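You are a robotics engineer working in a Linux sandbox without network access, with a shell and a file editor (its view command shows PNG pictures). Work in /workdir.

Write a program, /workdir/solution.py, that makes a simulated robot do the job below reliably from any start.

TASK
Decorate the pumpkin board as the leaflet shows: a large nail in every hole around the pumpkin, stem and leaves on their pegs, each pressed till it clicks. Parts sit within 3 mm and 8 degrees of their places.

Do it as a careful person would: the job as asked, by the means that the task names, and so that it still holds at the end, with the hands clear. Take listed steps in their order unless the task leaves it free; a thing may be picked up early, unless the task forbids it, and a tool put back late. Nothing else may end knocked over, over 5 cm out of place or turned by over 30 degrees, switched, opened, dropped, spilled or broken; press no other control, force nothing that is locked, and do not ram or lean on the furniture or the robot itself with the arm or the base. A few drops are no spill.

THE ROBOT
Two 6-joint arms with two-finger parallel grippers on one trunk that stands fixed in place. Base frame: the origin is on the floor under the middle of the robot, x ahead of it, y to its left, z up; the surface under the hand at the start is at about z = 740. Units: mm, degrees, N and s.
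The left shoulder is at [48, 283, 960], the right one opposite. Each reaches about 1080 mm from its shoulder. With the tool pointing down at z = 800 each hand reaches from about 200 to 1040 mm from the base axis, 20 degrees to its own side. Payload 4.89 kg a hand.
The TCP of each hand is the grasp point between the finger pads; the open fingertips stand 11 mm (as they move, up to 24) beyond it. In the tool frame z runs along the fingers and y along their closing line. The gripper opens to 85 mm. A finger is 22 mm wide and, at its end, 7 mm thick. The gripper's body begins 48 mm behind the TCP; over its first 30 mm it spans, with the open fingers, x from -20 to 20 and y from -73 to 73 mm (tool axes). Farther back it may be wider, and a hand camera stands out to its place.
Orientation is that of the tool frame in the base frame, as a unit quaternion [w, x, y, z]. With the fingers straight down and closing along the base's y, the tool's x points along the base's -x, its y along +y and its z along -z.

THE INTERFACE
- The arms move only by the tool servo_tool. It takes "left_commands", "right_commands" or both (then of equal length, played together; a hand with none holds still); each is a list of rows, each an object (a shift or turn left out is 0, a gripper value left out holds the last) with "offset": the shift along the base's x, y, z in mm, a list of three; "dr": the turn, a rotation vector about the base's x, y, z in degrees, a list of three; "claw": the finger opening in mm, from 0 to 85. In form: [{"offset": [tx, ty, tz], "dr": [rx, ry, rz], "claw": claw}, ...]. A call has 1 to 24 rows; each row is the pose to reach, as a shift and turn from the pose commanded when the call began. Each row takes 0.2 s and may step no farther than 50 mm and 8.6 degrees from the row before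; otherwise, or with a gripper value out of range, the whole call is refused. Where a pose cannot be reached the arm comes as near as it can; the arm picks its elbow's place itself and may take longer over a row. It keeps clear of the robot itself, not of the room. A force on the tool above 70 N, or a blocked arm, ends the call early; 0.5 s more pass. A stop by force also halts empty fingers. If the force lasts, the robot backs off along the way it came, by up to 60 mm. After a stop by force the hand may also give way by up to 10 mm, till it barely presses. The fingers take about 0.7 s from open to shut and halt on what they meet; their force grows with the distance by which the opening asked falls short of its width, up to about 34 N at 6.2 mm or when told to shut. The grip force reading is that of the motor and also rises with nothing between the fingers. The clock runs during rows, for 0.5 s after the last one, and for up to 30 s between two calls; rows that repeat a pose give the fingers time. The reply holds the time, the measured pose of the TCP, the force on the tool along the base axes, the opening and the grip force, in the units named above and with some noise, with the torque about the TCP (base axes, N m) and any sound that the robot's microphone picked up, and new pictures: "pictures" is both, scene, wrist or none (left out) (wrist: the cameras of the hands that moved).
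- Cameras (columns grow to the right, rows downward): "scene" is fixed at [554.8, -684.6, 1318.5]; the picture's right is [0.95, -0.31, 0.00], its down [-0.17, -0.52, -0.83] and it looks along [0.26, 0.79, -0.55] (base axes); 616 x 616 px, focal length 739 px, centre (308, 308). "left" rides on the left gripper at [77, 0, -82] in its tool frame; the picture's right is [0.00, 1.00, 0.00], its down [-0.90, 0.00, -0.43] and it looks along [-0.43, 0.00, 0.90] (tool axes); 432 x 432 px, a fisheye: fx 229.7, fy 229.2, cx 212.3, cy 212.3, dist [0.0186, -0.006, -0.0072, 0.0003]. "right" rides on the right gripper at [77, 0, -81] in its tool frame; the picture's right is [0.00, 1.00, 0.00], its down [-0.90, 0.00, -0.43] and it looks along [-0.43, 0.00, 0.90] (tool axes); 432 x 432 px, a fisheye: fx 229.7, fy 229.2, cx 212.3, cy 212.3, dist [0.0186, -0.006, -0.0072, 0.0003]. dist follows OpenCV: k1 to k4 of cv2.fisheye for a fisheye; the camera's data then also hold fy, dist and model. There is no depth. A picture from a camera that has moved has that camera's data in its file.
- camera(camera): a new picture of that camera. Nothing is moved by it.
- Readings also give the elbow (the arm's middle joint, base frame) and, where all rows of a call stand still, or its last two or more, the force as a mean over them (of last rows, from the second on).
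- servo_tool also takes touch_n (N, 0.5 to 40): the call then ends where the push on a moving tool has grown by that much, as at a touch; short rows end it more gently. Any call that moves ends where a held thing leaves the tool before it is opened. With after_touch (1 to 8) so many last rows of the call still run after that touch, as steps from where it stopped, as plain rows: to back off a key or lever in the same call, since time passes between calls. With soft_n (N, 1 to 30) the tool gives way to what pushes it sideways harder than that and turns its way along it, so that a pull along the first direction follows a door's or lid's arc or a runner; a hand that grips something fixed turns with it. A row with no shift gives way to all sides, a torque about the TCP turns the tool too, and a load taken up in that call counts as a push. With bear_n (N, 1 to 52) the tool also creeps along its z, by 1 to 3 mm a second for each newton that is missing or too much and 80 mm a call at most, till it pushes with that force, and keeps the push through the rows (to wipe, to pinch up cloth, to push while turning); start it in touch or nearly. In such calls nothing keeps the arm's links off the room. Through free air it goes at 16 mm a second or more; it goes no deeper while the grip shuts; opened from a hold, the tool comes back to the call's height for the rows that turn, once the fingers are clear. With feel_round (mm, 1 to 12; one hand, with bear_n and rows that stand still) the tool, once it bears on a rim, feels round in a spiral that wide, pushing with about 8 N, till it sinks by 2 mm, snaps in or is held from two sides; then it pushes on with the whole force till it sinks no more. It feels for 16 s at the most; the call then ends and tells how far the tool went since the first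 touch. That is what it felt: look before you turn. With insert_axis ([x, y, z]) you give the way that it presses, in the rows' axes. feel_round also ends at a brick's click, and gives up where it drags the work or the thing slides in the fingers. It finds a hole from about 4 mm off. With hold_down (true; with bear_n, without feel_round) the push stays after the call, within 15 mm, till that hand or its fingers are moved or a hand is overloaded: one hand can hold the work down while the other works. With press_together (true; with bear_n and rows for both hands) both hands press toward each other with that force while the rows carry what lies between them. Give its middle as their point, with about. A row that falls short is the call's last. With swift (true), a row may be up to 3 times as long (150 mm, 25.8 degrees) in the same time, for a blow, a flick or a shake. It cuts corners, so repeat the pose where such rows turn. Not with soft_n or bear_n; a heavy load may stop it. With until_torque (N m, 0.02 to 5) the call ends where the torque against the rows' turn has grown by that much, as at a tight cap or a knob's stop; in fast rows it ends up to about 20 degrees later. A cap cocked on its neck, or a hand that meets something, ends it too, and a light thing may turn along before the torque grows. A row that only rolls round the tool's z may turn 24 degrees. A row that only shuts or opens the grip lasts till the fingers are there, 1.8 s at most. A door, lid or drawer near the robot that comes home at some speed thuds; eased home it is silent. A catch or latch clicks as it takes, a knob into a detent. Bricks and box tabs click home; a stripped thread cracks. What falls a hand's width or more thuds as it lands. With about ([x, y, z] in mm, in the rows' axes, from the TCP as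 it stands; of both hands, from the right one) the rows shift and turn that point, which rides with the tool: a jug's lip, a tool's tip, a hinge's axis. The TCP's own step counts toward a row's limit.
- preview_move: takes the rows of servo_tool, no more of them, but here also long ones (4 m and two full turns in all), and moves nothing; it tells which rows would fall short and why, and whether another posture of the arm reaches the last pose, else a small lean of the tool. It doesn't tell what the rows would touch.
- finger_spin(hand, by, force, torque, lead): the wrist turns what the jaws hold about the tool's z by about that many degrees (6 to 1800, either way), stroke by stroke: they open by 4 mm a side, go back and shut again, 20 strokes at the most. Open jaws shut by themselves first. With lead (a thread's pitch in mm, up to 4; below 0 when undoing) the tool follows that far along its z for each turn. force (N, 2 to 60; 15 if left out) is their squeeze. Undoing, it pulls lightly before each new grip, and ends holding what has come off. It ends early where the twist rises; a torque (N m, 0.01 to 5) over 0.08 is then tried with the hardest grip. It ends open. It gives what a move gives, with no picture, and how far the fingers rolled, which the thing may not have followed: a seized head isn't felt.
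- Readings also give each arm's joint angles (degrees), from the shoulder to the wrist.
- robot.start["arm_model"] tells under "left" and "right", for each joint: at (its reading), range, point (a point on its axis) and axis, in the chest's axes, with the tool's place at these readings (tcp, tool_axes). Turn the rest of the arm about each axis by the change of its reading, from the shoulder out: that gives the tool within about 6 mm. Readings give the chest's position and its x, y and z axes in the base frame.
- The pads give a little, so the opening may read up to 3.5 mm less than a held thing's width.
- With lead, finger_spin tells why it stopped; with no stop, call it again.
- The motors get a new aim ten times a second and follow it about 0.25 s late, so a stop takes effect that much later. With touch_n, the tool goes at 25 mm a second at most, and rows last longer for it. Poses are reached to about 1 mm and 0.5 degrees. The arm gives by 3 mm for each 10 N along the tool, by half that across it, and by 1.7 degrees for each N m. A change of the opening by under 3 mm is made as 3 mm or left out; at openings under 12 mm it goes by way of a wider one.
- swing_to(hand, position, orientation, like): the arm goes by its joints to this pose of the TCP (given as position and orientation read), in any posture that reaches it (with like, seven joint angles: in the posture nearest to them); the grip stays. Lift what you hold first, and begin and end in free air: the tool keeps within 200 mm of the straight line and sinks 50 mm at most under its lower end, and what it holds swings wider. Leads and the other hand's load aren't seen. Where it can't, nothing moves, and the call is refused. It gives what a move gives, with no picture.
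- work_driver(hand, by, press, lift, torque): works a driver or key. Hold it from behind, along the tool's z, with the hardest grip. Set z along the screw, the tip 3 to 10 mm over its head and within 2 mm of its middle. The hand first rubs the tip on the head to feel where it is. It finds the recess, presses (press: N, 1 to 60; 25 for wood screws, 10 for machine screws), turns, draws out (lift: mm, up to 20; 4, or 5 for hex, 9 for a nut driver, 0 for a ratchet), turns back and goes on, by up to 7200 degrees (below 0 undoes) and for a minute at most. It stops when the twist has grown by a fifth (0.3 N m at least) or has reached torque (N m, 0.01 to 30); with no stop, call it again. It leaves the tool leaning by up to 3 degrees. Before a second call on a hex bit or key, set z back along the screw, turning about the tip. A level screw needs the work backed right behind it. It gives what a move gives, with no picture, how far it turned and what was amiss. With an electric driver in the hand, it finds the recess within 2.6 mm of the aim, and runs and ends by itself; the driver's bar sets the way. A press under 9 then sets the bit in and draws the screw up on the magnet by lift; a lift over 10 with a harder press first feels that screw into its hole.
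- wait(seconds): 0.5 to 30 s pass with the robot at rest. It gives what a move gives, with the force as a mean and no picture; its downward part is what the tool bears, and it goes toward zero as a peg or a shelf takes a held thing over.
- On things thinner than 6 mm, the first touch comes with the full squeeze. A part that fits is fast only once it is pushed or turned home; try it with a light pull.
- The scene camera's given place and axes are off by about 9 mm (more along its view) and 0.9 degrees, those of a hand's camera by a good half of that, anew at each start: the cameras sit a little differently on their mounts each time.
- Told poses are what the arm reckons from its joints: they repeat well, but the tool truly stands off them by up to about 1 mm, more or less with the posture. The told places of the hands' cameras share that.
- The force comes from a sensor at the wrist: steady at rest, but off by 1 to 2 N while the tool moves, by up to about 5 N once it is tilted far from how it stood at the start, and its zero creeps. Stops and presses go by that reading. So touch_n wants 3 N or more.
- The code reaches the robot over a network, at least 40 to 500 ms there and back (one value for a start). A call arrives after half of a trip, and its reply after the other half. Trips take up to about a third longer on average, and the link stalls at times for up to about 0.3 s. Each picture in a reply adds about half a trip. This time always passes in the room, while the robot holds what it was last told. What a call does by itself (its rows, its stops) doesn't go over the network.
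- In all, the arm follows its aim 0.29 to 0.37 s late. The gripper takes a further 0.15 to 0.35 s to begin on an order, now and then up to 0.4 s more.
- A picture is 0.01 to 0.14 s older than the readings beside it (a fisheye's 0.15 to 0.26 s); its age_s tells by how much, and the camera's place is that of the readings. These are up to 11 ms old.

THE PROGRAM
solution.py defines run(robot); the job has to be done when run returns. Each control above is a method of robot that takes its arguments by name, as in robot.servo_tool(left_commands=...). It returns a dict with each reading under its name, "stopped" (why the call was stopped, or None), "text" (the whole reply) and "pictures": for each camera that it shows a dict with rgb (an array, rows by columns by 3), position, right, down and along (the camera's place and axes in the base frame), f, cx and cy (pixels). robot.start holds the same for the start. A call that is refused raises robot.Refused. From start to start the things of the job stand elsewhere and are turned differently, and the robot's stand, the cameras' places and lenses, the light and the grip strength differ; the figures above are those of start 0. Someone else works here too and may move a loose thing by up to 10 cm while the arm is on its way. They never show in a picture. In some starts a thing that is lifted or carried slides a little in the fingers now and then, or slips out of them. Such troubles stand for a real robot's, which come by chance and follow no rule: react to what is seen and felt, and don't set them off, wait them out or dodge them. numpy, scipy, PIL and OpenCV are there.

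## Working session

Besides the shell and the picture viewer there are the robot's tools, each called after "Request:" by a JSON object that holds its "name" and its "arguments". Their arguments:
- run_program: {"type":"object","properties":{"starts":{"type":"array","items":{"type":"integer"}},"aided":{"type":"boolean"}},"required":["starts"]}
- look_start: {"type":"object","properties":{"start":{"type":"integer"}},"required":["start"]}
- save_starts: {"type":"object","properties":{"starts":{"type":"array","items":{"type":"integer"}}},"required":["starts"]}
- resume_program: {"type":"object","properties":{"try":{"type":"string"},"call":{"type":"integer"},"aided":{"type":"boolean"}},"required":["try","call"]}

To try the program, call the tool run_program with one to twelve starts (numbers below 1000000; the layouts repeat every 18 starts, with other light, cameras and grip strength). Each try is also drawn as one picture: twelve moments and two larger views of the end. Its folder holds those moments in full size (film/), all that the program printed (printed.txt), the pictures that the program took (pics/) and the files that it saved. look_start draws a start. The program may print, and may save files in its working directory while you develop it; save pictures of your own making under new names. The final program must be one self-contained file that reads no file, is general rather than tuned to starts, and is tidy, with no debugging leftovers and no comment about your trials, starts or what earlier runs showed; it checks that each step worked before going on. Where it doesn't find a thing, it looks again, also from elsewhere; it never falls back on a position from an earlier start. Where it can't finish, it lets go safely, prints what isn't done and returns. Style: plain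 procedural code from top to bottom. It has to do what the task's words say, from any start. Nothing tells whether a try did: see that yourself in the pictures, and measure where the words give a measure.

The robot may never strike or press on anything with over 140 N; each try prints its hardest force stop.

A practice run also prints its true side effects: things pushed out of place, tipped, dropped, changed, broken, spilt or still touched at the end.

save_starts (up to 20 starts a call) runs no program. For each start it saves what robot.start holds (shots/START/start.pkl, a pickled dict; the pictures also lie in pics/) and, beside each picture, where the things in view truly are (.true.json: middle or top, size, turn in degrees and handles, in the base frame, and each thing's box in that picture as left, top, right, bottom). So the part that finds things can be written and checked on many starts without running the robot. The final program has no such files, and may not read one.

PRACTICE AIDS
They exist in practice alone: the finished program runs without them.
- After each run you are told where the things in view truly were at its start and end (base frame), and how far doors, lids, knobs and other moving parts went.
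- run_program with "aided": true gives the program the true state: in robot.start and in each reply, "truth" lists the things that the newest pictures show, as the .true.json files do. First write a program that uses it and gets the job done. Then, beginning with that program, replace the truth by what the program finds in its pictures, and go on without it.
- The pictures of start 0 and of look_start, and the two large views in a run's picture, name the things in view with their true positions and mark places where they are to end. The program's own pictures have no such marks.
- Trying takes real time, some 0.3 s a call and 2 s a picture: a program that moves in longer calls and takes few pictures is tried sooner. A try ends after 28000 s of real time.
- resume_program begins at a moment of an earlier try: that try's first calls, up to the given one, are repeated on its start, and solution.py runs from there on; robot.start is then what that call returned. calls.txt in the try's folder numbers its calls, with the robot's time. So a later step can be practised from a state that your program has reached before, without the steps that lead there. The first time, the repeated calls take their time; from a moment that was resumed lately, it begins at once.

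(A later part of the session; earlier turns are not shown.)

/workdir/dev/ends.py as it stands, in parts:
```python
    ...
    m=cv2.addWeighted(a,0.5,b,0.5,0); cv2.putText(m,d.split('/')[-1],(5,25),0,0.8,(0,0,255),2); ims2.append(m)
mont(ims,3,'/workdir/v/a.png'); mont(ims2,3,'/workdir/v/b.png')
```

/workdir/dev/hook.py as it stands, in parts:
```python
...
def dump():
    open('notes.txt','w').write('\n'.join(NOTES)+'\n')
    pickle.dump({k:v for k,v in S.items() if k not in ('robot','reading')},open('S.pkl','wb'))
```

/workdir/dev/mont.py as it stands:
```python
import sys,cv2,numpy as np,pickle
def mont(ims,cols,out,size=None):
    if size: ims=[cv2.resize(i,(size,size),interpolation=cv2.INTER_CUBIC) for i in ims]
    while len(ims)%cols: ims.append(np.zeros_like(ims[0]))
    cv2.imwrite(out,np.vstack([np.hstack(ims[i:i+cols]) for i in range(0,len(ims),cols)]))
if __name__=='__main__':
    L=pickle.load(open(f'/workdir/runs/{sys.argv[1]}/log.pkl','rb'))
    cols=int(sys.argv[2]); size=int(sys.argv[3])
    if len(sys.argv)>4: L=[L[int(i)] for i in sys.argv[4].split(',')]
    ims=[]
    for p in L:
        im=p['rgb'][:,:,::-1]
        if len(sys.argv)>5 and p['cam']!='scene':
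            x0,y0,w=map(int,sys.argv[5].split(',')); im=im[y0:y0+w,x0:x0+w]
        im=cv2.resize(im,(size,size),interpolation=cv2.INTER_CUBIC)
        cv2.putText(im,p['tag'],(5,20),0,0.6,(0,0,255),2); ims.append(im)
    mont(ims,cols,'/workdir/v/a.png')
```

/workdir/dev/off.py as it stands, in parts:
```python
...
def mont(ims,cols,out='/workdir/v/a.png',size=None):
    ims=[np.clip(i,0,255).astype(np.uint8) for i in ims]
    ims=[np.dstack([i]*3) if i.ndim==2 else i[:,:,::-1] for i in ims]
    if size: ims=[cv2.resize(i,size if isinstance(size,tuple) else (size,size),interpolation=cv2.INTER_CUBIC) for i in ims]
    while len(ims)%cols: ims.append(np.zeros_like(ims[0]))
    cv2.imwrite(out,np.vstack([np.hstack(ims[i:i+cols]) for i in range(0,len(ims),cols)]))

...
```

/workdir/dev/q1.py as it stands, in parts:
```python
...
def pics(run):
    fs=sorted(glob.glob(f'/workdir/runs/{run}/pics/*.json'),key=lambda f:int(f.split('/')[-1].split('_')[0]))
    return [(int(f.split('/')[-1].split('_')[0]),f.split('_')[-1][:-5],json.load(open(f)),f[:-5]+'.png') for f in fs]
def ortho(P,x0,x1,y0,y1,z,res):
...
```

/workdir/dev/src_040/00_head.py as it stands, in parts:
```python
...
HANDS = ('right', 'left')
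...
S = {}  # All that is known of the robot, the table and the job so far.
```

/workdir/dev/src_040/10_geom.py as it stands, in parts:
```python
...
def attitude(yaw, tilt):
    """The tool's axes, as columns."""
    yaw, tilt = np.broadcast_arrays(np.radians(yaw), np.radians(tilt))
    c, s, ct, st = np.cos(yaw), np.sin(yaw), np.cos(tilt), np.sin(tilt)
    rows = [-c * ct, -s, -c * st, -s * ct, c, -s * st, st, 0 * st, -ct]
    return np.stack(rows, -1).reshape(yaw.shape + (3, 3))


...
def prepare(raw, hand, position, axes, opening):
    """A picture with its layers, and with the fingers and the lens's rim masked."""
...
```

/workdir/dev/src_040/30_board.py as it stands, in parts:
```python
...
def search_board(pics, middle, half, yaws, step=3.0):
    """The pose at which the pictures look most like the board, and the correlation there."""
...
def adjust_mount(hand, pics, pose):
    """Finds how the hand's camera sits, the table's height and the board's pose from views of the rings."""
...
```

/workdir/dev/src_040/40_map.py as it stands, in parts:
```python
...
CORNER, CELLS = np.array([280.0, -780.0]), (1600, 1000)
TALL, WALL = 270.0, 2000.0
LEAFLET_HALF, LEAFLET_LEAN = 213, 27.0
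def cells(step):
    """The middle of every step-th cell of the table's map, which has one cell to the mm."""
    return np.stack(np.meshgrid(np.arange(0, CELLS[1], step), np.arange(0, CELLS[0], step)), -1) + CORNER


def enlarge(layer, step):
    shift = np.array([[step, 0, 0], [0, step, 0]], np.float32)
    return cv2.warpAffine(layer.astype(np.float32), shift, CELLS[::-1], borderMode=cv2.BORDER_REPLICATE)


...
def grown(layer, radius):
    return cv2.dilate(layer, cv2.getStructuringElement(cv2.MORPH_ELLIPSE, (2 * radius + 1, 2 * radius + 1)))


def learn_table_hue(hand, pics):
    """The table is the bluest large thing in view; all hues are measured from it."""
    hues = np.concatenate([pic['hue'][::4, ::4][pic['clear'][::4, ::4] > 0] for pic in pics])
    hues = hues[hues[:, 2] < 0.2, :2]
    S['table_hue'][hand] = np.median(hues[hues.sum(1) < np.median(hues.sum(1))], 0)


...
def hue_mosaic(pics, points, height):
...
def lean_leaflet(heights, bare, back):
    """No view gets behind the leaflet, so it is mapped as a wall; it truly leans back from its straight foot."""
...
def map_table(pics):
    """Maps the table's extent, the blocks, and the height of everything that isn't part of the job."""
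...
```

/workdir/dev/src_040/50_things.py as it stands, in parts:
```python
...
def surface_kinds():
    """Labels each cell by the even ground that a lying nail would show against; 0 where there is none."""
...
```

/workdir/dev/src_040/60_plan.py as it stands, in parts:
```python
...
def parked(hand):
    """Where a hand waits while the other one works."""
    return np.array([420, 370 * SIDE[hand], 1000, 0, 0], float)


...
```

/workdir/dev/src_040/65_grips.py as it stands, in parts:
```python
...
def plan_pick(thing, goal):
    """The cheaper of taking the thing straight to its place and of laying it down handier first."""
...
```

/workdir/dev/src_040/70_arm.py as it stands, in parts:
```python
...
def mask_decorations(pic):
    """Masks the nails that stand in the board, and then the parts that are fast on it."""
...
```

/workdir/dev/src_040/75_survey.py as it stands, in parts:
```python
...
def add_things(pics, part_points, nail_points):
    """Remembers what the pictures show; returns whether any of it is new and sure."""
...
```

View /workdir/v/a.png

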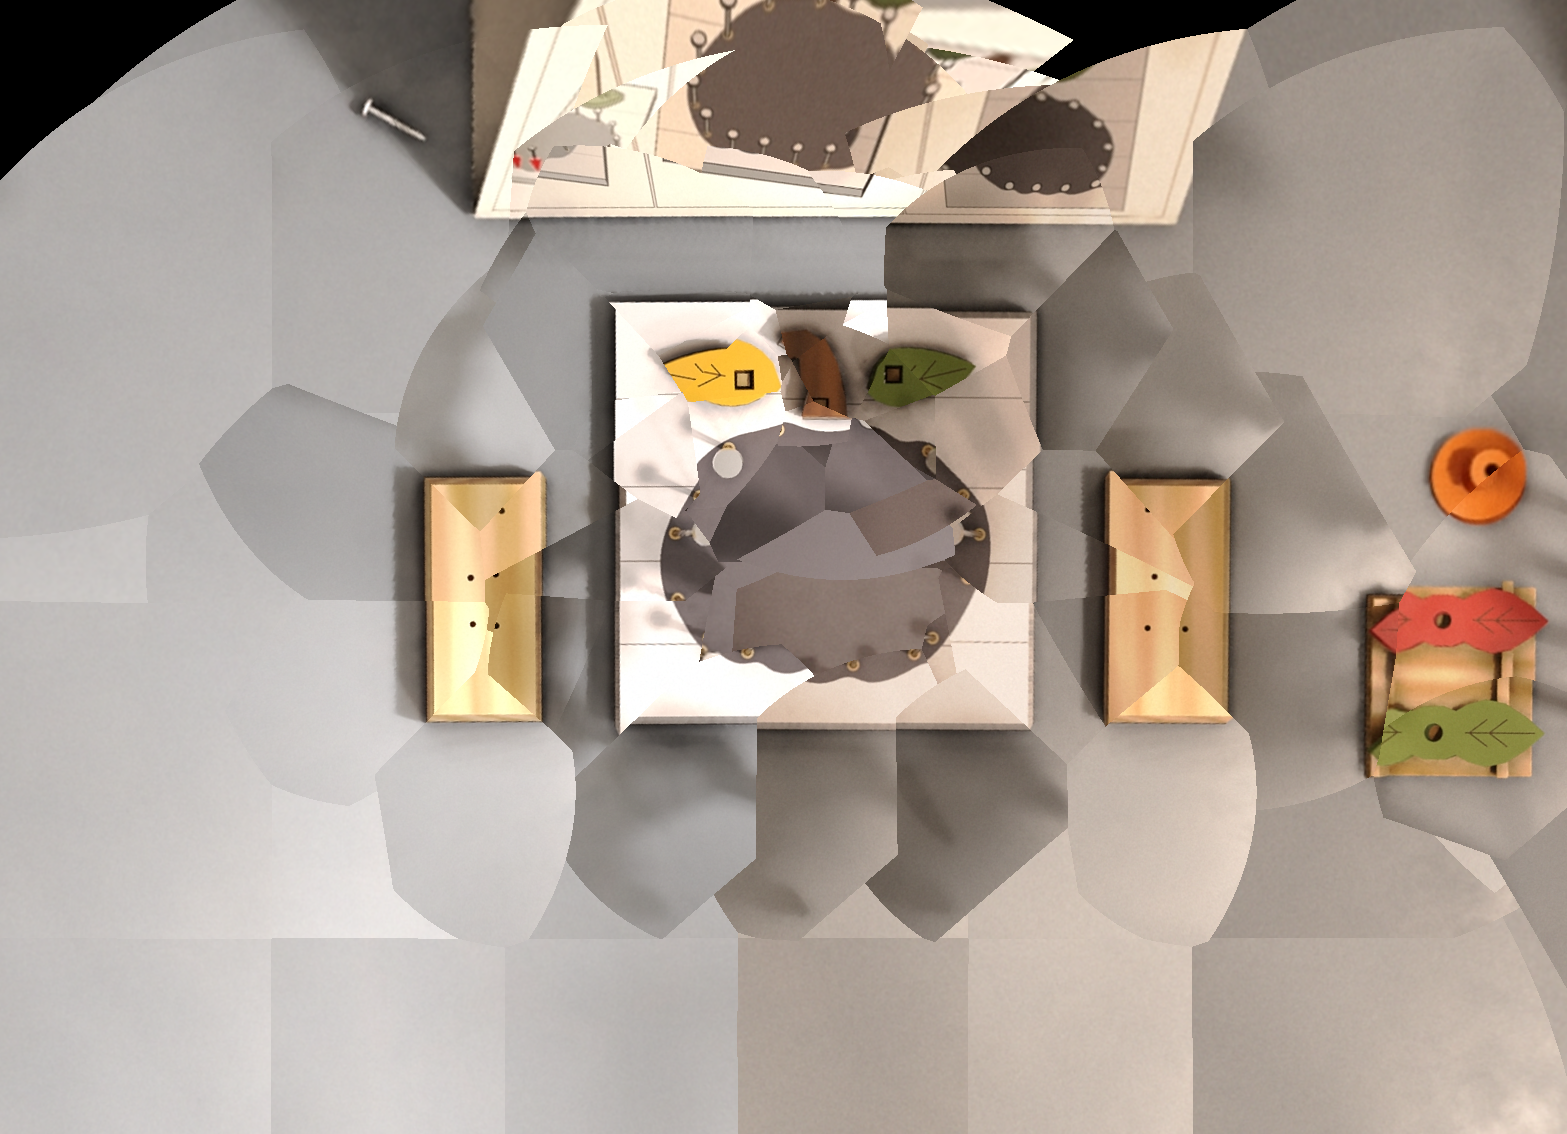

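```bash
cd /workdir; cat src/40_map.py; grep -n "def prepare" -A32 src/10_geom.py; cat dev/off.py | head -50; ls shots | head -30
```

```text
# ---------------------------------------------------------------- the table and what stands on it

CORNER, CELLS = np.array([280.0, -780.0]), (1600, 1000)
TALL, WALL = 270.0, 2000.0
LEAFLET_HALF, LEAFLET_LEAN = 213, 27.0


def cells(step):
    """The middle of every step-th cell of the table's map, which has one cell to the mm."""
    return np.stack(np.meshgrid(np.arange(0, CELLS[1], step), np.arange(0, CELLS[0], step)), -1) + CORNER


def enlarge(layer, step):
    shift = np.array([[step, 0, 0], [0, step, 0]], np.float32)
    return cv2.warpAffine(layer.astype(np.float32), shift, CELLS[::-1], borderMode=cv2.BORDER_REPLICATE)


def lookup(layer, points):
    k = np.round(np.asarray(points)[..., :2] - CORNER).astype(int)
    return layer[np.clip(k[..., 1], 0, CELLS[0] - 1), np.clip(k[..., 0], 0, CELLS[1] - 1)]


def paint(layer, outline, value, margin=0):
    points = [np.round((outline - CORNER) * 16).astype(np.int32)]
    cv2.fillPoly(layer, points, value, shift=4)
    if margin:
        cv2.polylines(layer, points, True, value, 2 * margin, shift=4)


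def grown(layer, radius):
    return cv2.dilate(layer, cv2.getStructuringElement(cv2.MORPH_ELLIPSE, (2 * radius + 1, 2 * radius + 1)))


def learn_table_hue(hand, pics):
    """The table is the bluest large thing in view; all hues are measured from it."""
    hues = np.concatenate([pic['hue'][::4, ::4][pic['clear'][::4, ::4] > 0] for pic in pics])
    hues = hues[hues[:, 2] < 0.2, :2]
    S['table_hue'][hand] = np.median(hues[hues.sum(1) < np.median(hues.sum(1))], 0)


def hue_at(pic, points):
    """Red over green and green over blue, beyond the table's; what glares has lost its colour and counts as warm."""
    found, table = sample(pic, points, pic['hue']), S['table_hue'][pic['hand']]
    return found[..., :2] - table + found[..., 2:] * (np.maximum(table, 0) + 0.04)


def view_weight(pic, points):
    """Near views from straight above count most."""
    distance = np.linalg.norm(points - pic['place'], axis=-1)
    return visible(pic, points) * (distance / 200) ** -4 * (np.abs(pic['place'][2] - points[..., 2]) / distance) ** 6


def hue_mosaic(pics, points, height):
    total, weight = np.zeros(points.shape[:-1] + (2,)), np.zeros(points.shape[:-1])
    for pic in pics:
        near = np.linalg.norm(points - pic['place'][:2], axis=-1) < 1.5 * (pic['place'][2] - S['table'][pic['hand']])
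        if near.any():
            surface = at_height(points, S['table'][pic['hand']] + height)[near]
            w = view_weight(pic, surface) ** 2
            total[near] += w[:, None] * hue_at(pic, surface)
            weight[near] += w
    return (total / (weight[..., None] + 1e-30)).astype(np.float32), weight > 0


def carve(pics, bare, step):
    """For each cell, the height from which on some view shows the bare table behind it."""
    points = cells(step)
    covered = (lookup(bare, points) == 0) & (lookup(grown(bare, 120), points) > 0)
    levels = np.r_[np.arange(4, 60, 6.0), np.arange(64, TALL, 12.0)]
    column = np.repeat(points[covered][:, None], len(levels), 1)
    free = np.zeros(column.shape[:2], bool)
    open_table = cv2.erode(bare, np.ones((5, 5)))
    for pic in pics:
        table = S['table'][pic['hand']]
        near = np.linalg.norm(column[:, 0] - pic['place'][:2], axis=1) < 420
        spots = at_height(column[near], table + levels)
        drop = pic['place'][2] - spots[..., 2:]
        behind = pic['place'] + (spots - pic['place']) * (pic['place'][2] - table) / np.maximum(drop, 1)
        free[near] |= (visible(pic, spots) & (drop[..., 0] > 20) & (lookup(open_table, behind) > 0)
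                       & (hue_at(pic, spots).sum(-1) < 0.05))
    free = free[:, :-2] & free[:, 1:-1] & free[:, 2:]
    heights = np.where(lookup(bare, points) > 0, 0, TALL).astype(np.float32)
    heights[covered] = np.where(free.any(1), levels[free.argmax(1)], TALL)
    tall = grown(np.where(heights > 80, cv2.medianBlur(heights, 3), 0), 4)
    return enlarge(np.where(heights > 0, np.maximum(heights, tall), 0), step)


def match_outline(likeness, allowed, points, outline, yaws):
    """Where the outline best encloses the likeness, within the allowed cells: pose and score."""
    inside, outside = (likeness * allowed).astype(np.float32), likeness.astype(np.float32)
    step = points[0, 1, 0] - points[0, 0, 0]
    half = int(np.linalg.norm(outline, axis=1).max() / step) + 6
    best = (np.zeros(3), -1.0)
    for yaw in yaws:
        body = np.zeros((2 * half + 1, 2 * half + 1), np.float32)
        corners = placed(np.array([0, 0, yaw]), outline) / step + half
        cv2.fillPoly(body, [np.round(corners * 16).astype(np.int32)], 1, shift=4)
        band = grown(body, round(8 / step)) - body
        body = cv2.erode(body, np.ones((2, 2)))
        score = cv2.filter2D(inside, -1, body / body.sum()) - cv2.filter2D(outside, -1, band / band.sum())
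        row, column = np.unravel_index(score.argmax(), score.shape)
        if score[row, column] > best[1]:
            best = np.r_[points[row, column], yaw], score[row, column]
    return best


def fit_outline(pics, outline, pose, foot, thick, spacing, reaches=(4.0, 2.5, 1.5), tint=1.0):
    """Fits a flat coloured thing's silhouette; returns the pose and the share of its edge that agrees.

    With a tint of 1 only colour counts, so that shadows don't show; with less, brightness counts too.
    """
    points, normals = edge_points(outline, spacing)
    for reach in reaches:
        where, out = placed(pose, points), placed(np.r_[0, 0, pose[2]], normals)
        targets, in_view = [], 0
        for pic in pics:
            facing = ((pic['place'][:2] - where) * out).sum(1) > 0
            z = S['table'][pic['hand']] + foot + np.where(facing, 0, thick)
            balance = np.exp(S['table_hue'][pic['hand']])
            pale = mixed(pic, (-0.5 * tint / balance[0], -0.5 * tint, balance[1]))
            offset, rise = edge_offsets(pic, pale, where, out, z[:, None], reach)
            in_view += np.isfinite(rise).sum()
            good = np.flatnonzero(np.nan_to_num(rise) > 4)
            targets.append((good, where[good] + offset[good, None] * out[good], np.where(facing[good], 0.6, 1.0)))
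        index, target, weight = (np.concatenate(column) for column in zip(*targets))
        if len(index) < 8:
            return pose, 0.0
        start = pose
        fit = least_squares(lambda p: np.r_[weight * ((placed(p, points[index]) - target) * out[index]).sum(1),
                                            0.05 * (p - start)], pose, loss='cauchy', f_scale=0.25 * reach)
        pose = fit.x
    return pose, (np.abs(fit.fun[:-3]) < 0.8).sum() / in_view


def find_blocks(pics, heights):
    """The flat wooden blocks, which are as thick as the board."""
    points = cells(3)
    hue, _ = hue_mosaic(pics, points, BOARD_THICK)
    wood, allowed = np.clip(hue.sum(-1) / 0.1 - 1.2, 0, 1), lookup(heights, points) < 130
    blocks = []
    for _ in range(4):
        pose, score = match_outline(wood, allowed, points, BLOCK, np.arange(0, 180, 6.0))
        if score < 0.45:
            break
        near = sorted(pics, key=lambda pic: np.linalg.norm(pic['place'][:2] - pose[:2]))[:8]
        pose, agreement = fit_outline(near, BLOCK, pose, 0, BOARD_THICK, 8, (6.0, 3.0, 2.0))
        if agreement > 0.5:
            blocks.append(pose)
        allowed &= np.linalg.norm(points - pose[:2], axis=-1) > 60
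    return blocks


def follow_block(pose, pics):
    """Updates a block's pose from those pictures that show it from close by; returns whether they do."""
    def shows(pic):
        rim = at_height(placed(pose, edge_points(BLOCK, 12)[0]), board_top(pic['hand']))
        return visible(pic, rim).mean() > 0.4 and np.linalg.norm(pic['place'] - rim.mean(0)) < 240

    near = [pic for pic in pics if shows(pic)]
    shifts = [np.zeros(3)] + [np.r_[9 * along(bearing), yaw] for bearing in range(0, 360, 90) for yaw in (-10, 10)]
    fits = [fit_outline(near, BLOCK, pose + shift, 0, BOARD_THICK, 4, (8.0, 4.0, 2.0)) for shift in shifts if near]
    fitted, agreement = max(fits, key=lambda fit: fit[1], default=(pose, 0))
    if agreement > 0.78:
        note('block', fitted - pose, agreement, skip=np.abs(fitted - pose).max() < 2)
        pose[:] = fitted
    return agreement > 0.78


def slabs():
    """The board and the blocks, each as its pose and outline."""
    return [(S['board'], BOARD_HALF * SQUARE)] + [(pose, BLOCK) for pose in S['blocks']]


def lean_leaflet(heights, bare, back):
    """No view gets behind the leaflet, so it is mapped as a wall; it truly leans back from its straight foot."""
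    covered = cv2.erode(1 - bare, np.ones((1, 40)), anchor=(0, 0))
    feet = (covered > np.roll(covered, 1, 1)).astype(np.float32)
    straight = cv2.blur(ndimage.gaussian_filter1d(feet, 3.0) * 7.5, (1, 2 * LEAFLET_HALF))
    ahead, aside = (cells(1) - S['board'][:2]).transpose(2, 0, 1)
    straight[(ahead < 0) | (np.abs(aside) > LEAFLET_HALF)] = straight[:, back - 80:] = 0
    row, foot = np.unravel_index(straight.argmax(), straight.shape)
    note('leaflet', foot + CORNER[0], row + CORNER[1], straight[row, foot])
    if straight[row, foot] > 0.5:
        slope = np.clip((np.arange(CELLS[1]) - foot + 5) / np.tan(np.radians(LEAFLET_LEAN)), 0, TALL)[foot - 20:]
        rows, wider = (np.abs(np.arange(CELLS[0]) - row) <= LEAFLET_HALF + more for more in (0, 25))
        heights[wider, foot - 20:] = np.minimum(heights[wider, foot - 20:], slope)
        heights[rows, foot - 20:] = slope


def table_edges(bare):
    """The map's columns of the table's front and back edges and the row of its left edge; walls stand at the last two."""
    rows = bare[bare.any(1)]
    fronts, backs = rows.argmax(1), CELLS[1] - rows[:, ::-1].argmax(1)
    front = int(np.median(fronts))
    left = np.percentile(CELLS[0] - bare[::-1, front + 40:front + 540].argmax(0), 35)
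    return front, int(np.median(backs[backs >= np.percentile(backs, 80)])), int(left)


def map_table(pics):
    """Maps the table's extent, the blocks, and the height of everything that isn't part of the job."""
    hue, seen = hue_mosaic(pics, cells(2), 0)
    covered = ((cv2.GaussianBlur(hue.sum(-1), (0, 0), 1) > 0.06) | ~seen).astype(np.uint8)
    covered = enlarge(cv2.morphologyEx(covered, cv2.MORPH_OPEN, np.ones((4, 4))), 2)
    labels, _ = ndimage.label(covered < 0.5)
    bare = (labels == 1 + np.bincount(labels.ravel())[1:].argmax()).astype(np.uint8)
    paint(bare, placed(S['board'], BOARD_HALF * SQUARE), 0)
    heights = carve(pics, bare, 4)
    S['blocks'] = find_blocks(pics, heights)
    for pose, outline in slabs():
        paint(heights, placed(pose, outline), 0, 22)
    heights[heights <= 10] = 0
    front, back, left = table_edges(bare)
    lean_leaflet(heights, bare, back)
    S['front'], S['left'] = CORNER + (front, left)
    heights[:, :front + 27] = 0
    heights[left + 5:] = heights[:, back + 5:] = WALL
    S['others'] = np.minimum(heights, S['charted'])
    S['foreign'] = cv2.morphologyEx((S['others'] > 0).astype(np.uint8), cv2.MORPH_OPEN,
                                    cv2.getStructuringElement(cv2.MORPH_ELLIPSE, (55, 55)))


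def supports(margin=0):
    """The height of the flat surface under each cell: the table, the board or a block."""
    layer = np.zeros(CELLS, np.float32)
    for pose, outline in slabs():
        paint(layer, placed(pose, outline), BOARD_THICK, margin)
    return layer

125:def prepare(raw, hand, position, axes, opening):
126-    """A picture with its layers, and with the fingers and the lens's rim masked."""
127-    rgb = np.asarray(raw['rgb'], np.float32)
128-    u, _, vt = np.linalg.svd(np.array([raw['right'], raw['down'], raw['along']], float).T)
129-    logs = np.log(cv2.GaussianBlur(rgb, (0, 0), 0.8) + 8)
130-    glare = np.clip((rgb.mean(2) - 215) / 25, 0, 1)
131-    pic = dict(hand=hand, place=np.array(raw['position'], float), axes=u @ vt, tool=(position, axes), opening=opening,
132-               rgb=rgb.astype(np.uint8), grey=rgb.mean(2), hue=np.dstack([logs[..., :2] - logs[..., 1:], glare]),
133-               **{k: raw[k] for k in ('f', 'fy', 'cx', 'cy', 'dist')})
134-    mask_fingers(pic)
135-    return pic
136-
137-
138-def mask_fingers(pic):
139-    position, axes = pic['tool']
140-    rows, columns = np.indices(pic['grey'].shape)
141-    hidden = (np.hypot(columns - pic['cx'], rows - pic['cy']) > 1.08 * pic['f']).astype(np.uint8)
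142-    hidden[[0, -1]] = hidden[:, [0, -1]] = 1
143-    y = pic['opening'] / 2
144-    shapes = [corners_of(box) for box in finger_boxes(pic['opening'])]
145-    shapes.append(corners_of((-25, 25, -75, 75, -90, -66)))
146-    for side in (-1, 1):
147-        shapes.append(np.r_[corners_of((-19, 19, side * 5, side * 20, -80, -72)),
148-                            corners_of((-19, 19, side * y, side * (y + 16), -40, -30))])
149-    for shape in shapes:
150-        cv2.fillConvexPoly(hidden, hull_of(pic, shape @ axes.T + position), 1)
151-    pic['clear'] = 1 - cv2.dilate(hidden, np.ones((7, 7), np.uint8))
152-
# offline helpers
import glob,pickle,sys,time
for f in sorted(glob.glob('/workdir/src/[0-8]*.py')): exec(compile(open(f).read(),f,'exec'))
np.set_printoptions(precision=2, suppress=True, linewidth=200)
def pose_of(st,h):
    q=st[h+'_orientation']; return np.array(st[h+'_position'],float),Rotation.from_quat([q[1],q[2],q[3],q[0]]).as_matrix()
def run_of(s): return f'010_start{s}' if s<9 else f'011_start{s}'
def load(run,cal=None):
    S['mount']={h:np.zeros(6) for h in HANDS}; S['table']={h:740.0 for h in HANDS}
    if cal: S['mount'],S['table'],S['board']=cal
    L=pickle.load(open(f'/workdir/runs/{run}/log.pkl','rb')); pics=[]; things=[]
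    for p in L:
        for t in p.get('truth') or []:
            if not any(u['name']==t['name'] and np.linalg.norm(np.subtract(u['centre'],t['centre']))<2 for u in things): things.append(t)
        if p['cam'] in HANDS:
            q=prepare(p,p['cam'],*pose_of(p['state'],p['cam']),p['state'][p['cam']+'_opening']); q['tag']=p['tag']; pics.append(q)
    return pics,things
def mont(ims,cols,out='/workdir/v/a.png',size=None):
    ims=[np.clip(i,0,255).astype(np.uint8) for i in ims]
    ims=[np.dstack([i]*3) if i.ndim==2 else i[:,:,::-1] for i in ims]
    if size: ims=[cv2.resize(i,size if isinstance(size,tuple) else (size,size),interpolation=cv2.INTER_CUBIC) for i in ims]
    while len(ims)%cols: ims.append(np.zeros_like(ims[0]))
    cv2.imwrite(out,np.vstack([np.hstack(ims[i:i+cols]) for i in range(0,len(ims),cols)]))

def read_log(run):
    import os
    f=f'/workdir/runs/{run}/log.seq'
    if not os.path.exists(f): return pickle.load(open(f'/workdir/runs/{run}/log.pkl','rb'))
    L=[]; f=open(f,'rb')
    while True:
        try: L.append(pickle.load(f))
        except EOFError: return L
0
1
10
11
12
13
14
15
16
17
2
3
4
5
6
7
8
9
```

```bash
cd /workdir; cat > dev/q2.py <<'E'
import sys; sys.path.insert(0,'/workdir/dev')
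from q1 import *
P=pics('041_start139')
print(' '.join(f"{n}{c[0]}({j['position'][0]:.0f},{j['position'][1]:.0f},{j['position'][2]:.0f})" for n,c,j,f in P if n<200))
a=ortho([p for p in P if 0<p[0]<125],440,1120,-420,520,742,1.2)
P=pics('041_start159')
print(' '.join(f"{n}{c[0]}({j['position'][0]:.0f},{j['position'][1]:.0f},{j['position'][2]:.0f})" for n,c,j,f in P if 740<n<1500))
cv2.imwrite('/workdir/v/a.png',a)
E
python3 dev/q2.py
```

```text
0l(550,239,1070) 0s(331,-302,1668) 0r(608,-239,1064) 5r(573,-50,1091) 8r(573,-280,1091) 10r(573,-480,1091) 13r(482,-520,1241) 15r(623,-680,1241) 18r(683,-481,1241) 20r(643,-299,1241) 23r(758,-50,1091) 25r(773,-281,1091) 28r(773,-480,1091) 30r(900,-483,1091) 33r(959,-280,1091) 37l(573,350,1091) 40l(572,130,1091) 42l(773,130,1091) 45l(772,350,1091) 48l(959,349,1092) 53r(740,22,1010) 55r(751,22,926) 58r(732,120,901) 60r(819,15,953) 64r(773,-33,909) 66r(796,-8,958) 70r(522,-299,964) 72r(523,-165,965) 75r(523,-30,964) 77r(683,-30,965) 80r(683,-165,964) 82r(682,-300,965) 85r(823,-299,965) 87r(823,-165,964) 89r(788,-29,964) 92r(943,-29,979) 95r(959,-164,980) 97r(959,-300,980) 103l(741,24,1011) 105l(752,24,926) 108l(734,-74,901) 110l(819,30,953) 114l(775,78,910) 116l(797,53,958) 119l(522,391,966) 121l(522,251,966) 123l(523,112,966) 126l(682,112,965) 128l(683,252,966) 130l(682,391,966) 132l(822,391,966) 135l(823,252,966) 137l(822,111,966) 139l(934,110,981) 142l(959,250,981) 144l(959,390,981) 150r(903,-179,898) 153r(915,-209,899) 163r(791,23,902) 165r(932,24,918) 167r(932,24,902) 180r(708,23,1002) 182r(882,24,887) 198l(922,320,879)
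745l(783,128,900) 747l(836,181,899) 749l(730,182,899) 751l(730,75,900) 753l(836,75,900) 755l(522,193,899) 757l(575,246,900) 759l(469,246,900) 761l(469,140,900) 763l(575,140,900) 765l(811,97,870) 767l(765,123,869) 769l(766,70,869) 776r(749,-89,869) 778r(704,-64,854) 780r(703,-115,854) 782r(930,-11,889) 784r(885,14,869) 786r(885,-37,869) 792l(746,115,870) 794l(700,141,870) 796l(700,88,855) 798l(725,58,869) 800l(680,83,854) 803l(680,32,855) 805l(872,158,870) 807l(827,184,869) 809l(827,132,869) 815r(753,-124,869) 818r(709,-99,869) 820r(708,-151,854) 823r(719,340,899) 825r(709,297,904) 835r(776,-134,848) 840r(781,-15,841) 857l(780,353,879) 859l(809,428,877) 876l(581,140,900) 878l(547,112,906) 887l(849,140,849) 892l(878,206,843) 901l(534,253,864) 903l(475,307,876) 919l(581,160,900) 921l(548,132,905) 931l(702,-113,848) 936l(775,-36,842) 945l(782,97,880) 947l(786,162,906) 950l(810,96,870) 952l(766,122,870) 954l(766,70,870) 966l(777,86,900) 968l(830,139,899) 970l(724,139,899) 972l(725,32,900) 974l(831,33,899) 978l(778,97,880) 980l(781,9,907) 983l(808,97,855) 985l(762,123,870) 987l(762,71,870) 1000l(777,98,879) 1002l(780,24,920) 1005l(807,98,870) 1007l(762,124,870) 1009l(762,72,870) 1021l(755,96,900) 1023l(808,150,900) 1025l(701,149,900) 1027l(702,43,900) 1029l(808,44,899) 1032l(864,42,925) 1034l(852,-12,912) 1037l(894,42,870) 1039l(848,68,870) 1041l(848,16,868) 1051l(751,115,900) 1053l(783,103,918) 1056l(781,116,870) 1058l(735,142,870) 1060l(736,89,854) 1070l(761,146,900) 1072l(814,199,899) 1074l(708,198,899) 1076l(708,92,900) 1078l(814,92,900) 1081l(680,140,880) 1083l(666,74,883) 1090l(682,142,900) 1092l(667,94,894) 1100l(704,162,880) 1102l(661,228,883) 1105l(712,140,855) 1107l(667,167,855) 1110l(668,115,855) 1117l(767,144,880) 1119l(720,189,901) 1126l(682,140,900) 1128l(661,246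,866) 1131l(712,141,855) 1133l(667,167,854) 1135l(667,114,854) 1143l(767,115,879) 1145l(825,74,902) 1152l(765,116,900) 1154l(817,95,912) 1161l(900,114,869) 1163l(856,140,854) 1165l(856,88,855) 1167l(844,124,870) 1170l(799,149,870) 1172l(799,98,870) 1174l(931,149,855) 1176l(887,175,855) 1178l(887,123,854) 1181l(891,146,880) 1183l(914,101,893) 1190l(894,149,880) 1192l(913,119,901) 1200l(893,150,879) 1202l(909,250,866) 1209l(894,147,900) 1211l(912,233,884) 1218l(721,7,855) 1220l(675,33,855) 1222l(676,-19,855) 1224l(857,97,870) 1226l(811,123,870) 1228l(812,70,869) 1233r(726,-18,869) 1235r(681,7,868) 1237r(681,-44,869) 1244l(776,122,870) 1246l(732,148,869) 1248l(732,96,870) 1250l(941,123,855) 1252l(896,148,854) 1254l(896,96,855) 1256l(890,126,855) 1258l(845,153,855) 1260l(845,101,855) 1262l(722,58,870) 1264l(676,84,855) 1267l(677,32,854) 1271l(914,120,925) 1273l(913,165,924) 1276l(944,122,870) 1278l(900,147,855) 1280l(900,96,854) 1291l(825,99,880) 1293l(776,56,900) 1296l(854,99,854) 1298l(809,126,869) 1301l(809,74,870) 1309l(712,124,880) 1311l(715,44,906) 1314l(742,124,869) 1316l(696,150,870) 1319l(696,97,854) 1332l(730,116,880) 1334l(748,44,901) 1337l(761,116,870) 1339l(716,143,855) 1341l(715,89,854) 1345l(718,-92,880) 1347l(715,-12,906) 1350l(749,-91,870) 1352l(703,-65,855) 1354l(704,-118,854) 1368l(718,-88,864) 1370l(796,-103,900) 1387l(581,161,900) 1389l(547,133,906) 1392l(609,161,854) 1394l(564,186,854) 1396l(564,135,855) 1398l(579,160,900) 1400l(633,214,899) 1402l(527,214,899) 1404l(527,107,900) 1406l(632,108,899) 1408l(718,-86,899) 1410l(772,-33,900) 1412l(665,-33,900) 1414l(665,-139,899) 1416l(773,-140,899) 1420l(718,-88,900) 1422l(720,-149,920) 1426l(748,-87,870) 1430l(702,-61,855) 1432l(702,-114,854) 1445l(718,-87,900) 1447l(776,-104,913) 1464l(580,160,900) 1466l(547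,133,905) 1469l(610,160,855) 1471l(565,186,854) 1473l(565,135,854) 1475l(580,160,899) 1477l(633,214,900) 1479l(526,214,900) 1481l(527,107,899) 1483l(633,108,900) 1485l(718,-87,899) 1487l(772,-34,900) 1489l(665,-34,899) 1491l(665,-140,900) 1493l(772,-140,900) 1496l(726,14,855) 1498l(682,40,855)
```

View /workdir/v/a.png

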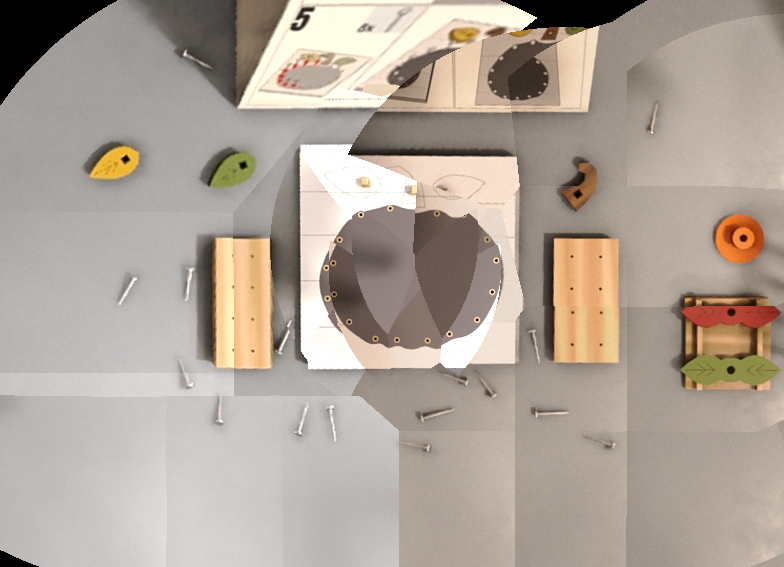

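```bash
cd /workdir; cat > dev/q3.py <<'E'
exec(open('/workdir/dev/off.py').read())
sys.path.insert(0,'/workdir/dev')
import q1,json
def note(*a,**k): print(*a)
def loader(run):
    P=[p for p in q1.pics(run) if p[1]!='scene']
    rel={}
    for n,c,j,f in P:
        if n==0:
            A=np.array([j['right'],j['down'],j['along']]).T; T=attitude(0,0)
            rel[c]=T.T@A
    def get(lo,hi,opening=85):
        out=[]
        for n,c,j,f in P:
            if lo<=n<=hi:
                A=np.array([j['right'],j['down'],j['along']]).T; T=A@rel[c].T; u,_,vt=np.linalg.svd(T); T=u@vt
                pos=np.array(j['position'])-T@[77,0,-82]
                q=prepare(dict(j,rgb=cv2.imread(f)[:,:,::-1]),c[:0]+{'left':'left','right':'right'}[c],pos,T,opening); q['n']=n; mask_decorations(q); out.append(q)
        return out
    return get
def first(get,high,calr,call_,last):
    S.update(pose={h:parked(h) for h in HANDS},active='left',held=None,loose=[],search=[],set=[],done=[],calibrated=[],surveys=[],charted=WALL,mount={h:np.zeros(6) for h in HANDS},table={h:740.0 for h in HANDS},table_hue={})
    pics=get(1,high)
    for h in HANDS: learn_table_hue(h,[p for p in pics if p['hand']==h])
    S['board'],sc=search_board(pics,np.array([760,50]),330,np.arange(0,360,6.0),4.0)
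    for h,r in (('right',calr),('left',call_)): S['board']=adjust_mount(h,get(*r),S['board'])
    map_table(pics); o1=S['others'].copy()
    pics=get(1,last); map_table(pics); S['charted']=S['others']
    return pics,o1
if __name__=='__main__':
    get=loader('041_start139')
    pics,o1=first(get,48,(53,66),(103,116),144)
    add_things(pics,cells(2),cells(1)[360:1400,100:900])
    for t in S['loose']: print(t['name'],t['pose'],round(float(t['score']),2))
    pickle.dump(S,open('/workdir/dev/state139.pkl','wb'))
    t=min(S['loose'],key=lambda t:np.linalg.norm(t['pose'][:2]-(1048,283))); print('NEAR',t)
    print(plan_pick(t,15))
    w=lambda a:np.clip(a[::-1,::-1].T[100:500,300:800]*1.0,0,255)
    hue,_=hue_mosaic(pics,cells(1),0)
    mont([w(o1),w(S['others']),w(hue.sum(-1)*1000+100),w(surface_kinds()*60.)],2)
E
time python3 dev/q3.py
```

```text
leaflet 988.0 30.0 0.87380266
leaflet 988.0 28.0 0.9383453
stem [ 885.07 -170.08  217.88] 1.0
yellow leaf [927.81 366.35 305.96] 1.0
green leaf [920.58 230.47 109.22] 1.0
nail [772.87 368.74 148.68] 1.1
nail [610.95 120.84 188.74] 1.05
nail [619.69 155.76 345.24] 1.05
nail [632.96 256.18  -2.95] 1.03
nail [624.08  -4.52 285.35] 1.01
nail [ 624.42 -141.73  271.34] 1.0
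nail [780.64 294.88 172.53] 0.98
nail [719.9  177.33 334.63] 0.91
nail [676.06 299.68  20.12] 0.9
nail [ 703.88 -121.77  190.03] 0.88
nail [586.48  25.19  75.28] 0.86
nail [662.2  -59.41  36.87] 0.81
nail [ 591.88 -195.48   70.13] 0.76
nail [668.01 -20.69  72.43] 0.75
nail [ 980.25 -265.92  350.09] 0.59
nail [950.11 372.53 267.71] 0.28
nail [662. 301.   0.] 0.27
NEAR {'score': np.float64(0.2848518215677365), 'failed': [], 'name': 'nail', 'pose': array([950.11, 372.53, 267.71]), 'foot': 0.0, 'stance': 'lying', 'lead': np.float64(0.2786319056764882)}
(np.float64(10.059602382246359), 'left', {'kind': 'faces', 'point': array([ 8.  ,  0.  , 26.18]), 'spot': (-19.0, 0, 5.5), 'yaw': 90, 'tilt': -10, 'width': 1.0, 'opening': 12, 'cost': 3.0401234567901234}, False)
real	1m27.597s
user	1m40.969s
sys	0m1.927s
```

View /workdir/v/a.png

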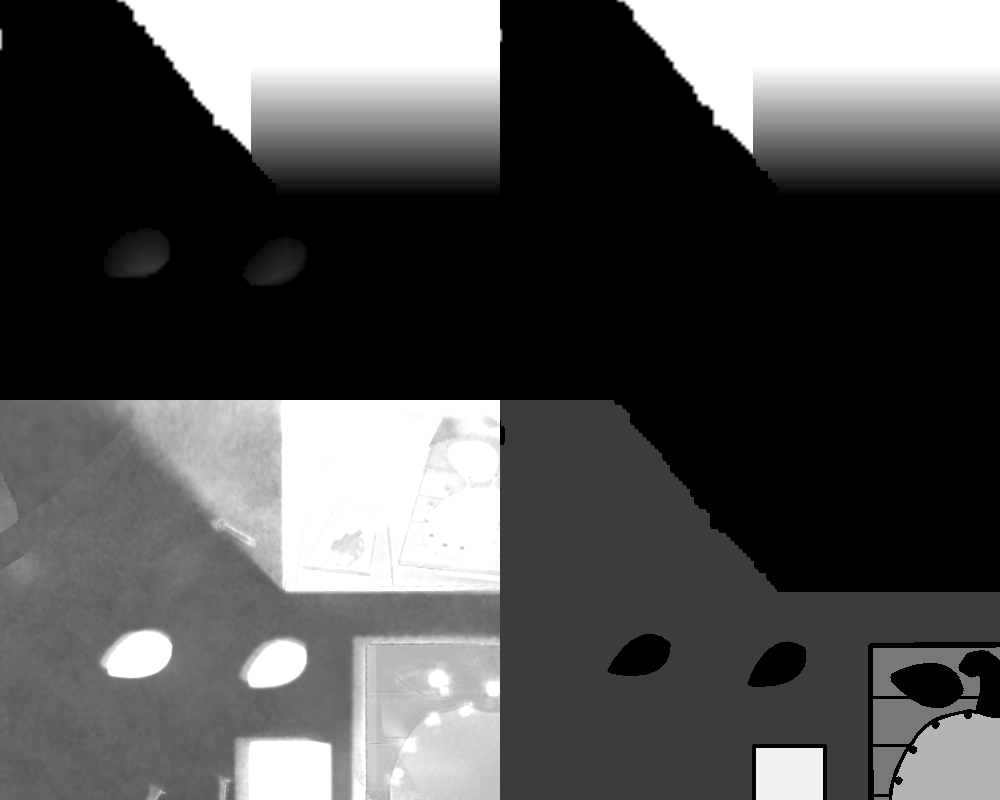

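```bash
cd /workdir; nproc; python3 - <<'E'
f='/workdir/src/40_map.py'; s=open(f).read()
s=s.replace('''def lean_leaflet(heights, bare, back):
    """No view gets behind the leaflet, so it is mapped as a wall; it truly leans back from its straight foot."""
''','''def lean_leaflet(heights, bare, faint, back):
    """No view gets behind the leaflet, so it is mapped as a wall; it truly leans back from its straight foot.

    What is only faintly warmer than the table beside it is its shadow.
    """
''')
s=s.replace('''        rows, wider = (np.abs(np.arange(CELLS[0]) - row) <= LEAFLET_HALF + more for more in (0, 25))
''','''        rows, rim, wider, shade = (np.abs(np.arange(CELLS[0]) - row) <= LEAFLET_HALF + more for more in (0, 12, 25, 200))
        heights[shade & ~rim, foot - 20:back - 40] *= ~faint[shade & ~rim, foot - 20:back - 40]
''')
s=s.replace('''    covered = ((cv2.GaussianBlur(hue.sum(-1), (0, 0), 1) > 0.06) | ~seen).astype(np.uint8)
    covered = enlarge(cv2.morphologyEx(covered, cv2.MORPH_OPEN, np.ones((4, 4))), 2)
''','''    warmth = np.where(seen, cv2.GaussianBlur(hue.sum(-1), (0, 0), 1), 1)
    covered, solid = (enlarge(cv2.morphologyEx((warmth > least).astype(np.uint8), cv2.MORPH_OPEN, np.ones((4, 4))), 2)
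                      for least in (0.06, 0.2))
''')
s=s.replace("lean_leaflet(heights, bare, back)\n    S['front']","lean_leaflet(heights, bare, grown(solid, 12) < 0.5, back)\n    S['front']")
open(f,'w').write(s)
E
diff src/40_map.py dev/src_040/40_map.py; (time python3 dev/q3.py > v/q3.txt 2>&1; cp v/a.png v/q3.png) > /dev/null 2>&1 &
cd /workdir; cat > dev/q4.py <<'E'
import sys; sys.path.insert(0,'/workdir/dev')
from q1 import *
P=pics('041_start159'); D={p[0]:p for p in P}
sel=[745,765,945,950,978,1000,1021,1051,1081,1117,1143,1152,1181,1291,1309,1332,1345,1368,1387,1420]
ims=[]
for n in sel:
    j=D[n][2]; c=(790,100) if n<1340 else (740,-60) if n!=1387 else (600,160)
    im=ortho([D[n]],c[0]-90,c[0]+110,c[1]-100,c[1]+100,760,0.62); cv2.putText(im,str(n),(5,20),0,0.7,(0,0,255),2); ims.append(im)
mont(ims,5,'/workdir/v/b.png')
print(' '.join(f"{n}{c[0]}({j['position'][0]:.0f},{j['position'][1]:.0f},{j['position'][2]:.0f})" for n,c,j,f in P if 1500<n<2150))
E
python3 dev/q4.py
```

```text
2
175,179c175,176
< def lean_leaflet(heights, bare, faint, back):
<     """No view gets behind the leaflet, so it is mapped as a wall; it truly leans back from its straight foot.
< 
<     What is only faintly warmer than the table beside it is its shadow.
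<     """
---
> def lean_leaflet(heights, bare, back):
>     """No view gets behind the leaflet, so it is mapped as a wall; it truly leans back from its straight foot."""
189,190c186
<         rows, rim, wider, shade = (np.abs(np.arange(CELLS[0]) - row) <= LEAFLET_HALF + more for more in (0, 12, 25, 200))
<         heights[shade & ~rim, foot - 20:back - 40] *= ~faint[shade & ~rim, foot - 20:back - 40]
---
>         rows, wider = (np.abs(np.arange(CELLS[0]) - row) <= LEAFLET_HALF + more for more in (0, 25))
207,209c203,204
<     warmth = np.where(seen, cv2.GaussianBlur(hue.sum(-1), (0, 0), 1), 1)
<     covered, solid = (enlarge(cv2.morphologyEx((warmth > least).astype(np.uint8), cv2.MORPH_OPEN, np.ones((4, 4))), 2)
<                       for least in (0.06, 0.2))
---
>     covered = ((cv2.GaussianBlur(hue.sum(-1), (0, 0), 1) > 0.06) | ~seen).astype(np.uint8)
>     covered = enlarge(cv2.morphologyEx(covered, cv2.MORPH_OPEN, np.ones((4, 4))), 2)
219c214
<     lean_leaflet(heights, bare, grown(solid, 12) < 0.5, back)
---
>     lean_leaflet(heights, bare, back)
1506r(877,-103,853) 1508r(832,-77,869) 1510r(832,-129,855) 1515l(740,126,869) 1518l(694,151,854) 1520l(695,99,855) 1526r(787,-67,869) 1528r(743,-41,869) 1530r(742,-92,869) 1532r(721,-109,869) 1535r(675,-83,854) 1537r(676,-135,854) 1539r(818,-106,869) 1542r(774,-80,869) 1544r(774,-132,868) 1546r(853,-52,854) 1548r(807,-26,869) 1550r(808,-78,869) 1555l(724,40,870) 1557l(679,67,854) 1559l(678,15,854) 1563l(734,87,855) 1566l(689,112,855) 1568l(688,61,855) 1570l(720,28,869) 1572l(674,53,855) 1574l(674,1,854) 1579r(868,-80,899) 1581r(866,-24,908) 1584r(897,-80,854) 1586r(853,-54,854) 1588r(852,-106,854) 1599r(826,-122,879) 1601r(792,-102,900) 1604r(900,-81,854) 1606r(853,-54,853) 1608r(854,-106,854) 1623r(580,-140,899) 1625r(559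,-177,905) 1628r(610,-140,854) 1630r(565,-113,854) 1632r(565,-166,854) 1634r(580,-140,899) 1636r(634,-87,899) 1638r(527,-87,899) 1640r(527,-193,899) 1642r(632,-192,899) 1644r(868,-81,898) 1646r(921,-27,899) 1648r(815,-28,899) 1650r(816,-134,899) 1653r(922,-134,900) 1655r(851,-84,853) 1657r(805,-58,868) 1659r(806,-110,869) 1661r(934,-105,854) 1663r(888,-80,853) 1665r(889,-131,854) 1668r(844,-104,864) 1670r(818,-129,880) 1673r(934,-104,854) 1675r(889,-77,854) 1677r(889,-130,853) 1689r(994,-193,853) 1691r(979,-167,854) 1693r(1008,-219,853) 1698r(691,-3,864) 1700r(755,-29,900) 1703r(721,-3,854) 1705r(676,22,854) 1707r(676,-30,854) 1711r(712,123,899) 1713r(710,180,919) 1716r(742,123,869) 1720r(696,149,854) 1722r(696,97,854) 1736r(791,-106,899) 1738r(785,-47,912) 1741r(822,-106,869) 1743r(776,-80,868) 1745r(776,-132,868) 1761r(580,-140,899) 1763r(559,-177,905) 1766r(610,-140,854) 1768r(565,-114,854) 1770r(565,-166,854) 1772r(580,-140,898) 1774r(633,-87,898) 1776r(526,-88,900) 1778r(526,-193,899) 1780r(633,-193,899) 1782r(790,-107,899) 1784r(843,-53,899) 1786r(737,-54,899) 1788r(737,-160,899) 1790r(844,-160,899) 1794r(750,-88,879) 1796r(716,-168,906) 1799r(750,-88,869) 1801r(704,-63,854) 1803r(704,-115,854) 1814r(717,-87,899) 1816r(720,-149,920) 1819r(747,-88,869) 1821r(703,-62,854) 1823r(703,-114,854) 1835r(718,-86,879) 1837r(641,-108,901) 1840r(747,-86,868) 1843r(702,-61,853) 1845r(702,-113,854) 1860r(580,-140,899) 1862r(558,-176,905) 1865r(610,-140,854) 1867r(565,-114,854) 1869r(565,-166,854) 1871r(580,-140,899) 1873r(633,-87,899) 1875r(527,-88,899) 1877r(527,-193,899) 1879r(633,-193,899) 1881r(718,-86,899) 1883r(771,-33,899) 1885r(665,-34,899) 1887r(665,-140,899) 1889r(770,-140,898) 1894l(879,24,870) 1896l(833,50,870) 1899l(833,-2,870) 1905r(790,-84,869) 1907r(745,-58,868)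 1909r(744,-110,869) 1913l(793,113,899) 1915l(782,30,920) 1919l(894,43,870) 1921l(850,68,854) 1923l(849,16,870) 1933l(819,-85,900) 1935l(857,-100,921) 1938l(849,-85,870) 1941l(804,-59,869) 1943l(804,-111,890) 1961l(580,161,900) 1963l(547,133,906) 1966l(610,160,854) 1968l(566,186,854) 1970l(565,134,855) 1972l(580,161,899) 1974l(633,214,899) 1976l(528,214,900) 1978l(527,106,899) 1980l(633,107,899) 1982l(821,-86,899) 1984l(874,-33,899) 1986l(768,-32,899) 1988l(768,-138,899) 1990l(874,-138,900) 1992l(943,50,889) 1994l(898,76,869) 1998l(898,25,890) 2005r(851,-56,853) 2007r(806,-30,869) 2009r(806,-82,869) 2011r(712,-147,854) 2013r(667,-121,854) 2015r(667,-173,854) 2019r(687,42,864) 2021r(749,20,906) 2024r(717,42,869) 2026r(672,68,855) 2028r(672,16,853) 2032r(702,87,924) 2034r(682,167,907) 2038r(730,87,854) 2040r(686,112,853) 2042r(686,60,854) 2049r(690,27,864) 2051r(755,-5,900) 2054r(720,27,854) 2056r(676,53,854) 2058r(676,1,854) 2062r(714,118,924) 2064r(700,173,919) 2067r(743,118,869) 2070r(698,144,854) 2072r(698,92,854) 2077l(813,125,879) 2079l(810,46,906) 2091l(814,124,899) 2093l(812,62,919) 2107l(815,124,879) 2109l(817,199,906) 2112l(844,125,854) 2114l(799,151,869) 2116l(799,99,869) 2124l(693,-110,925) 2126l(650,-104,924) 2129l(723,-110,854) 2131l(677,-84,854) 2133l(678,-136,854) 2145l(746,126,879) 2147l(790,60,901)
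```

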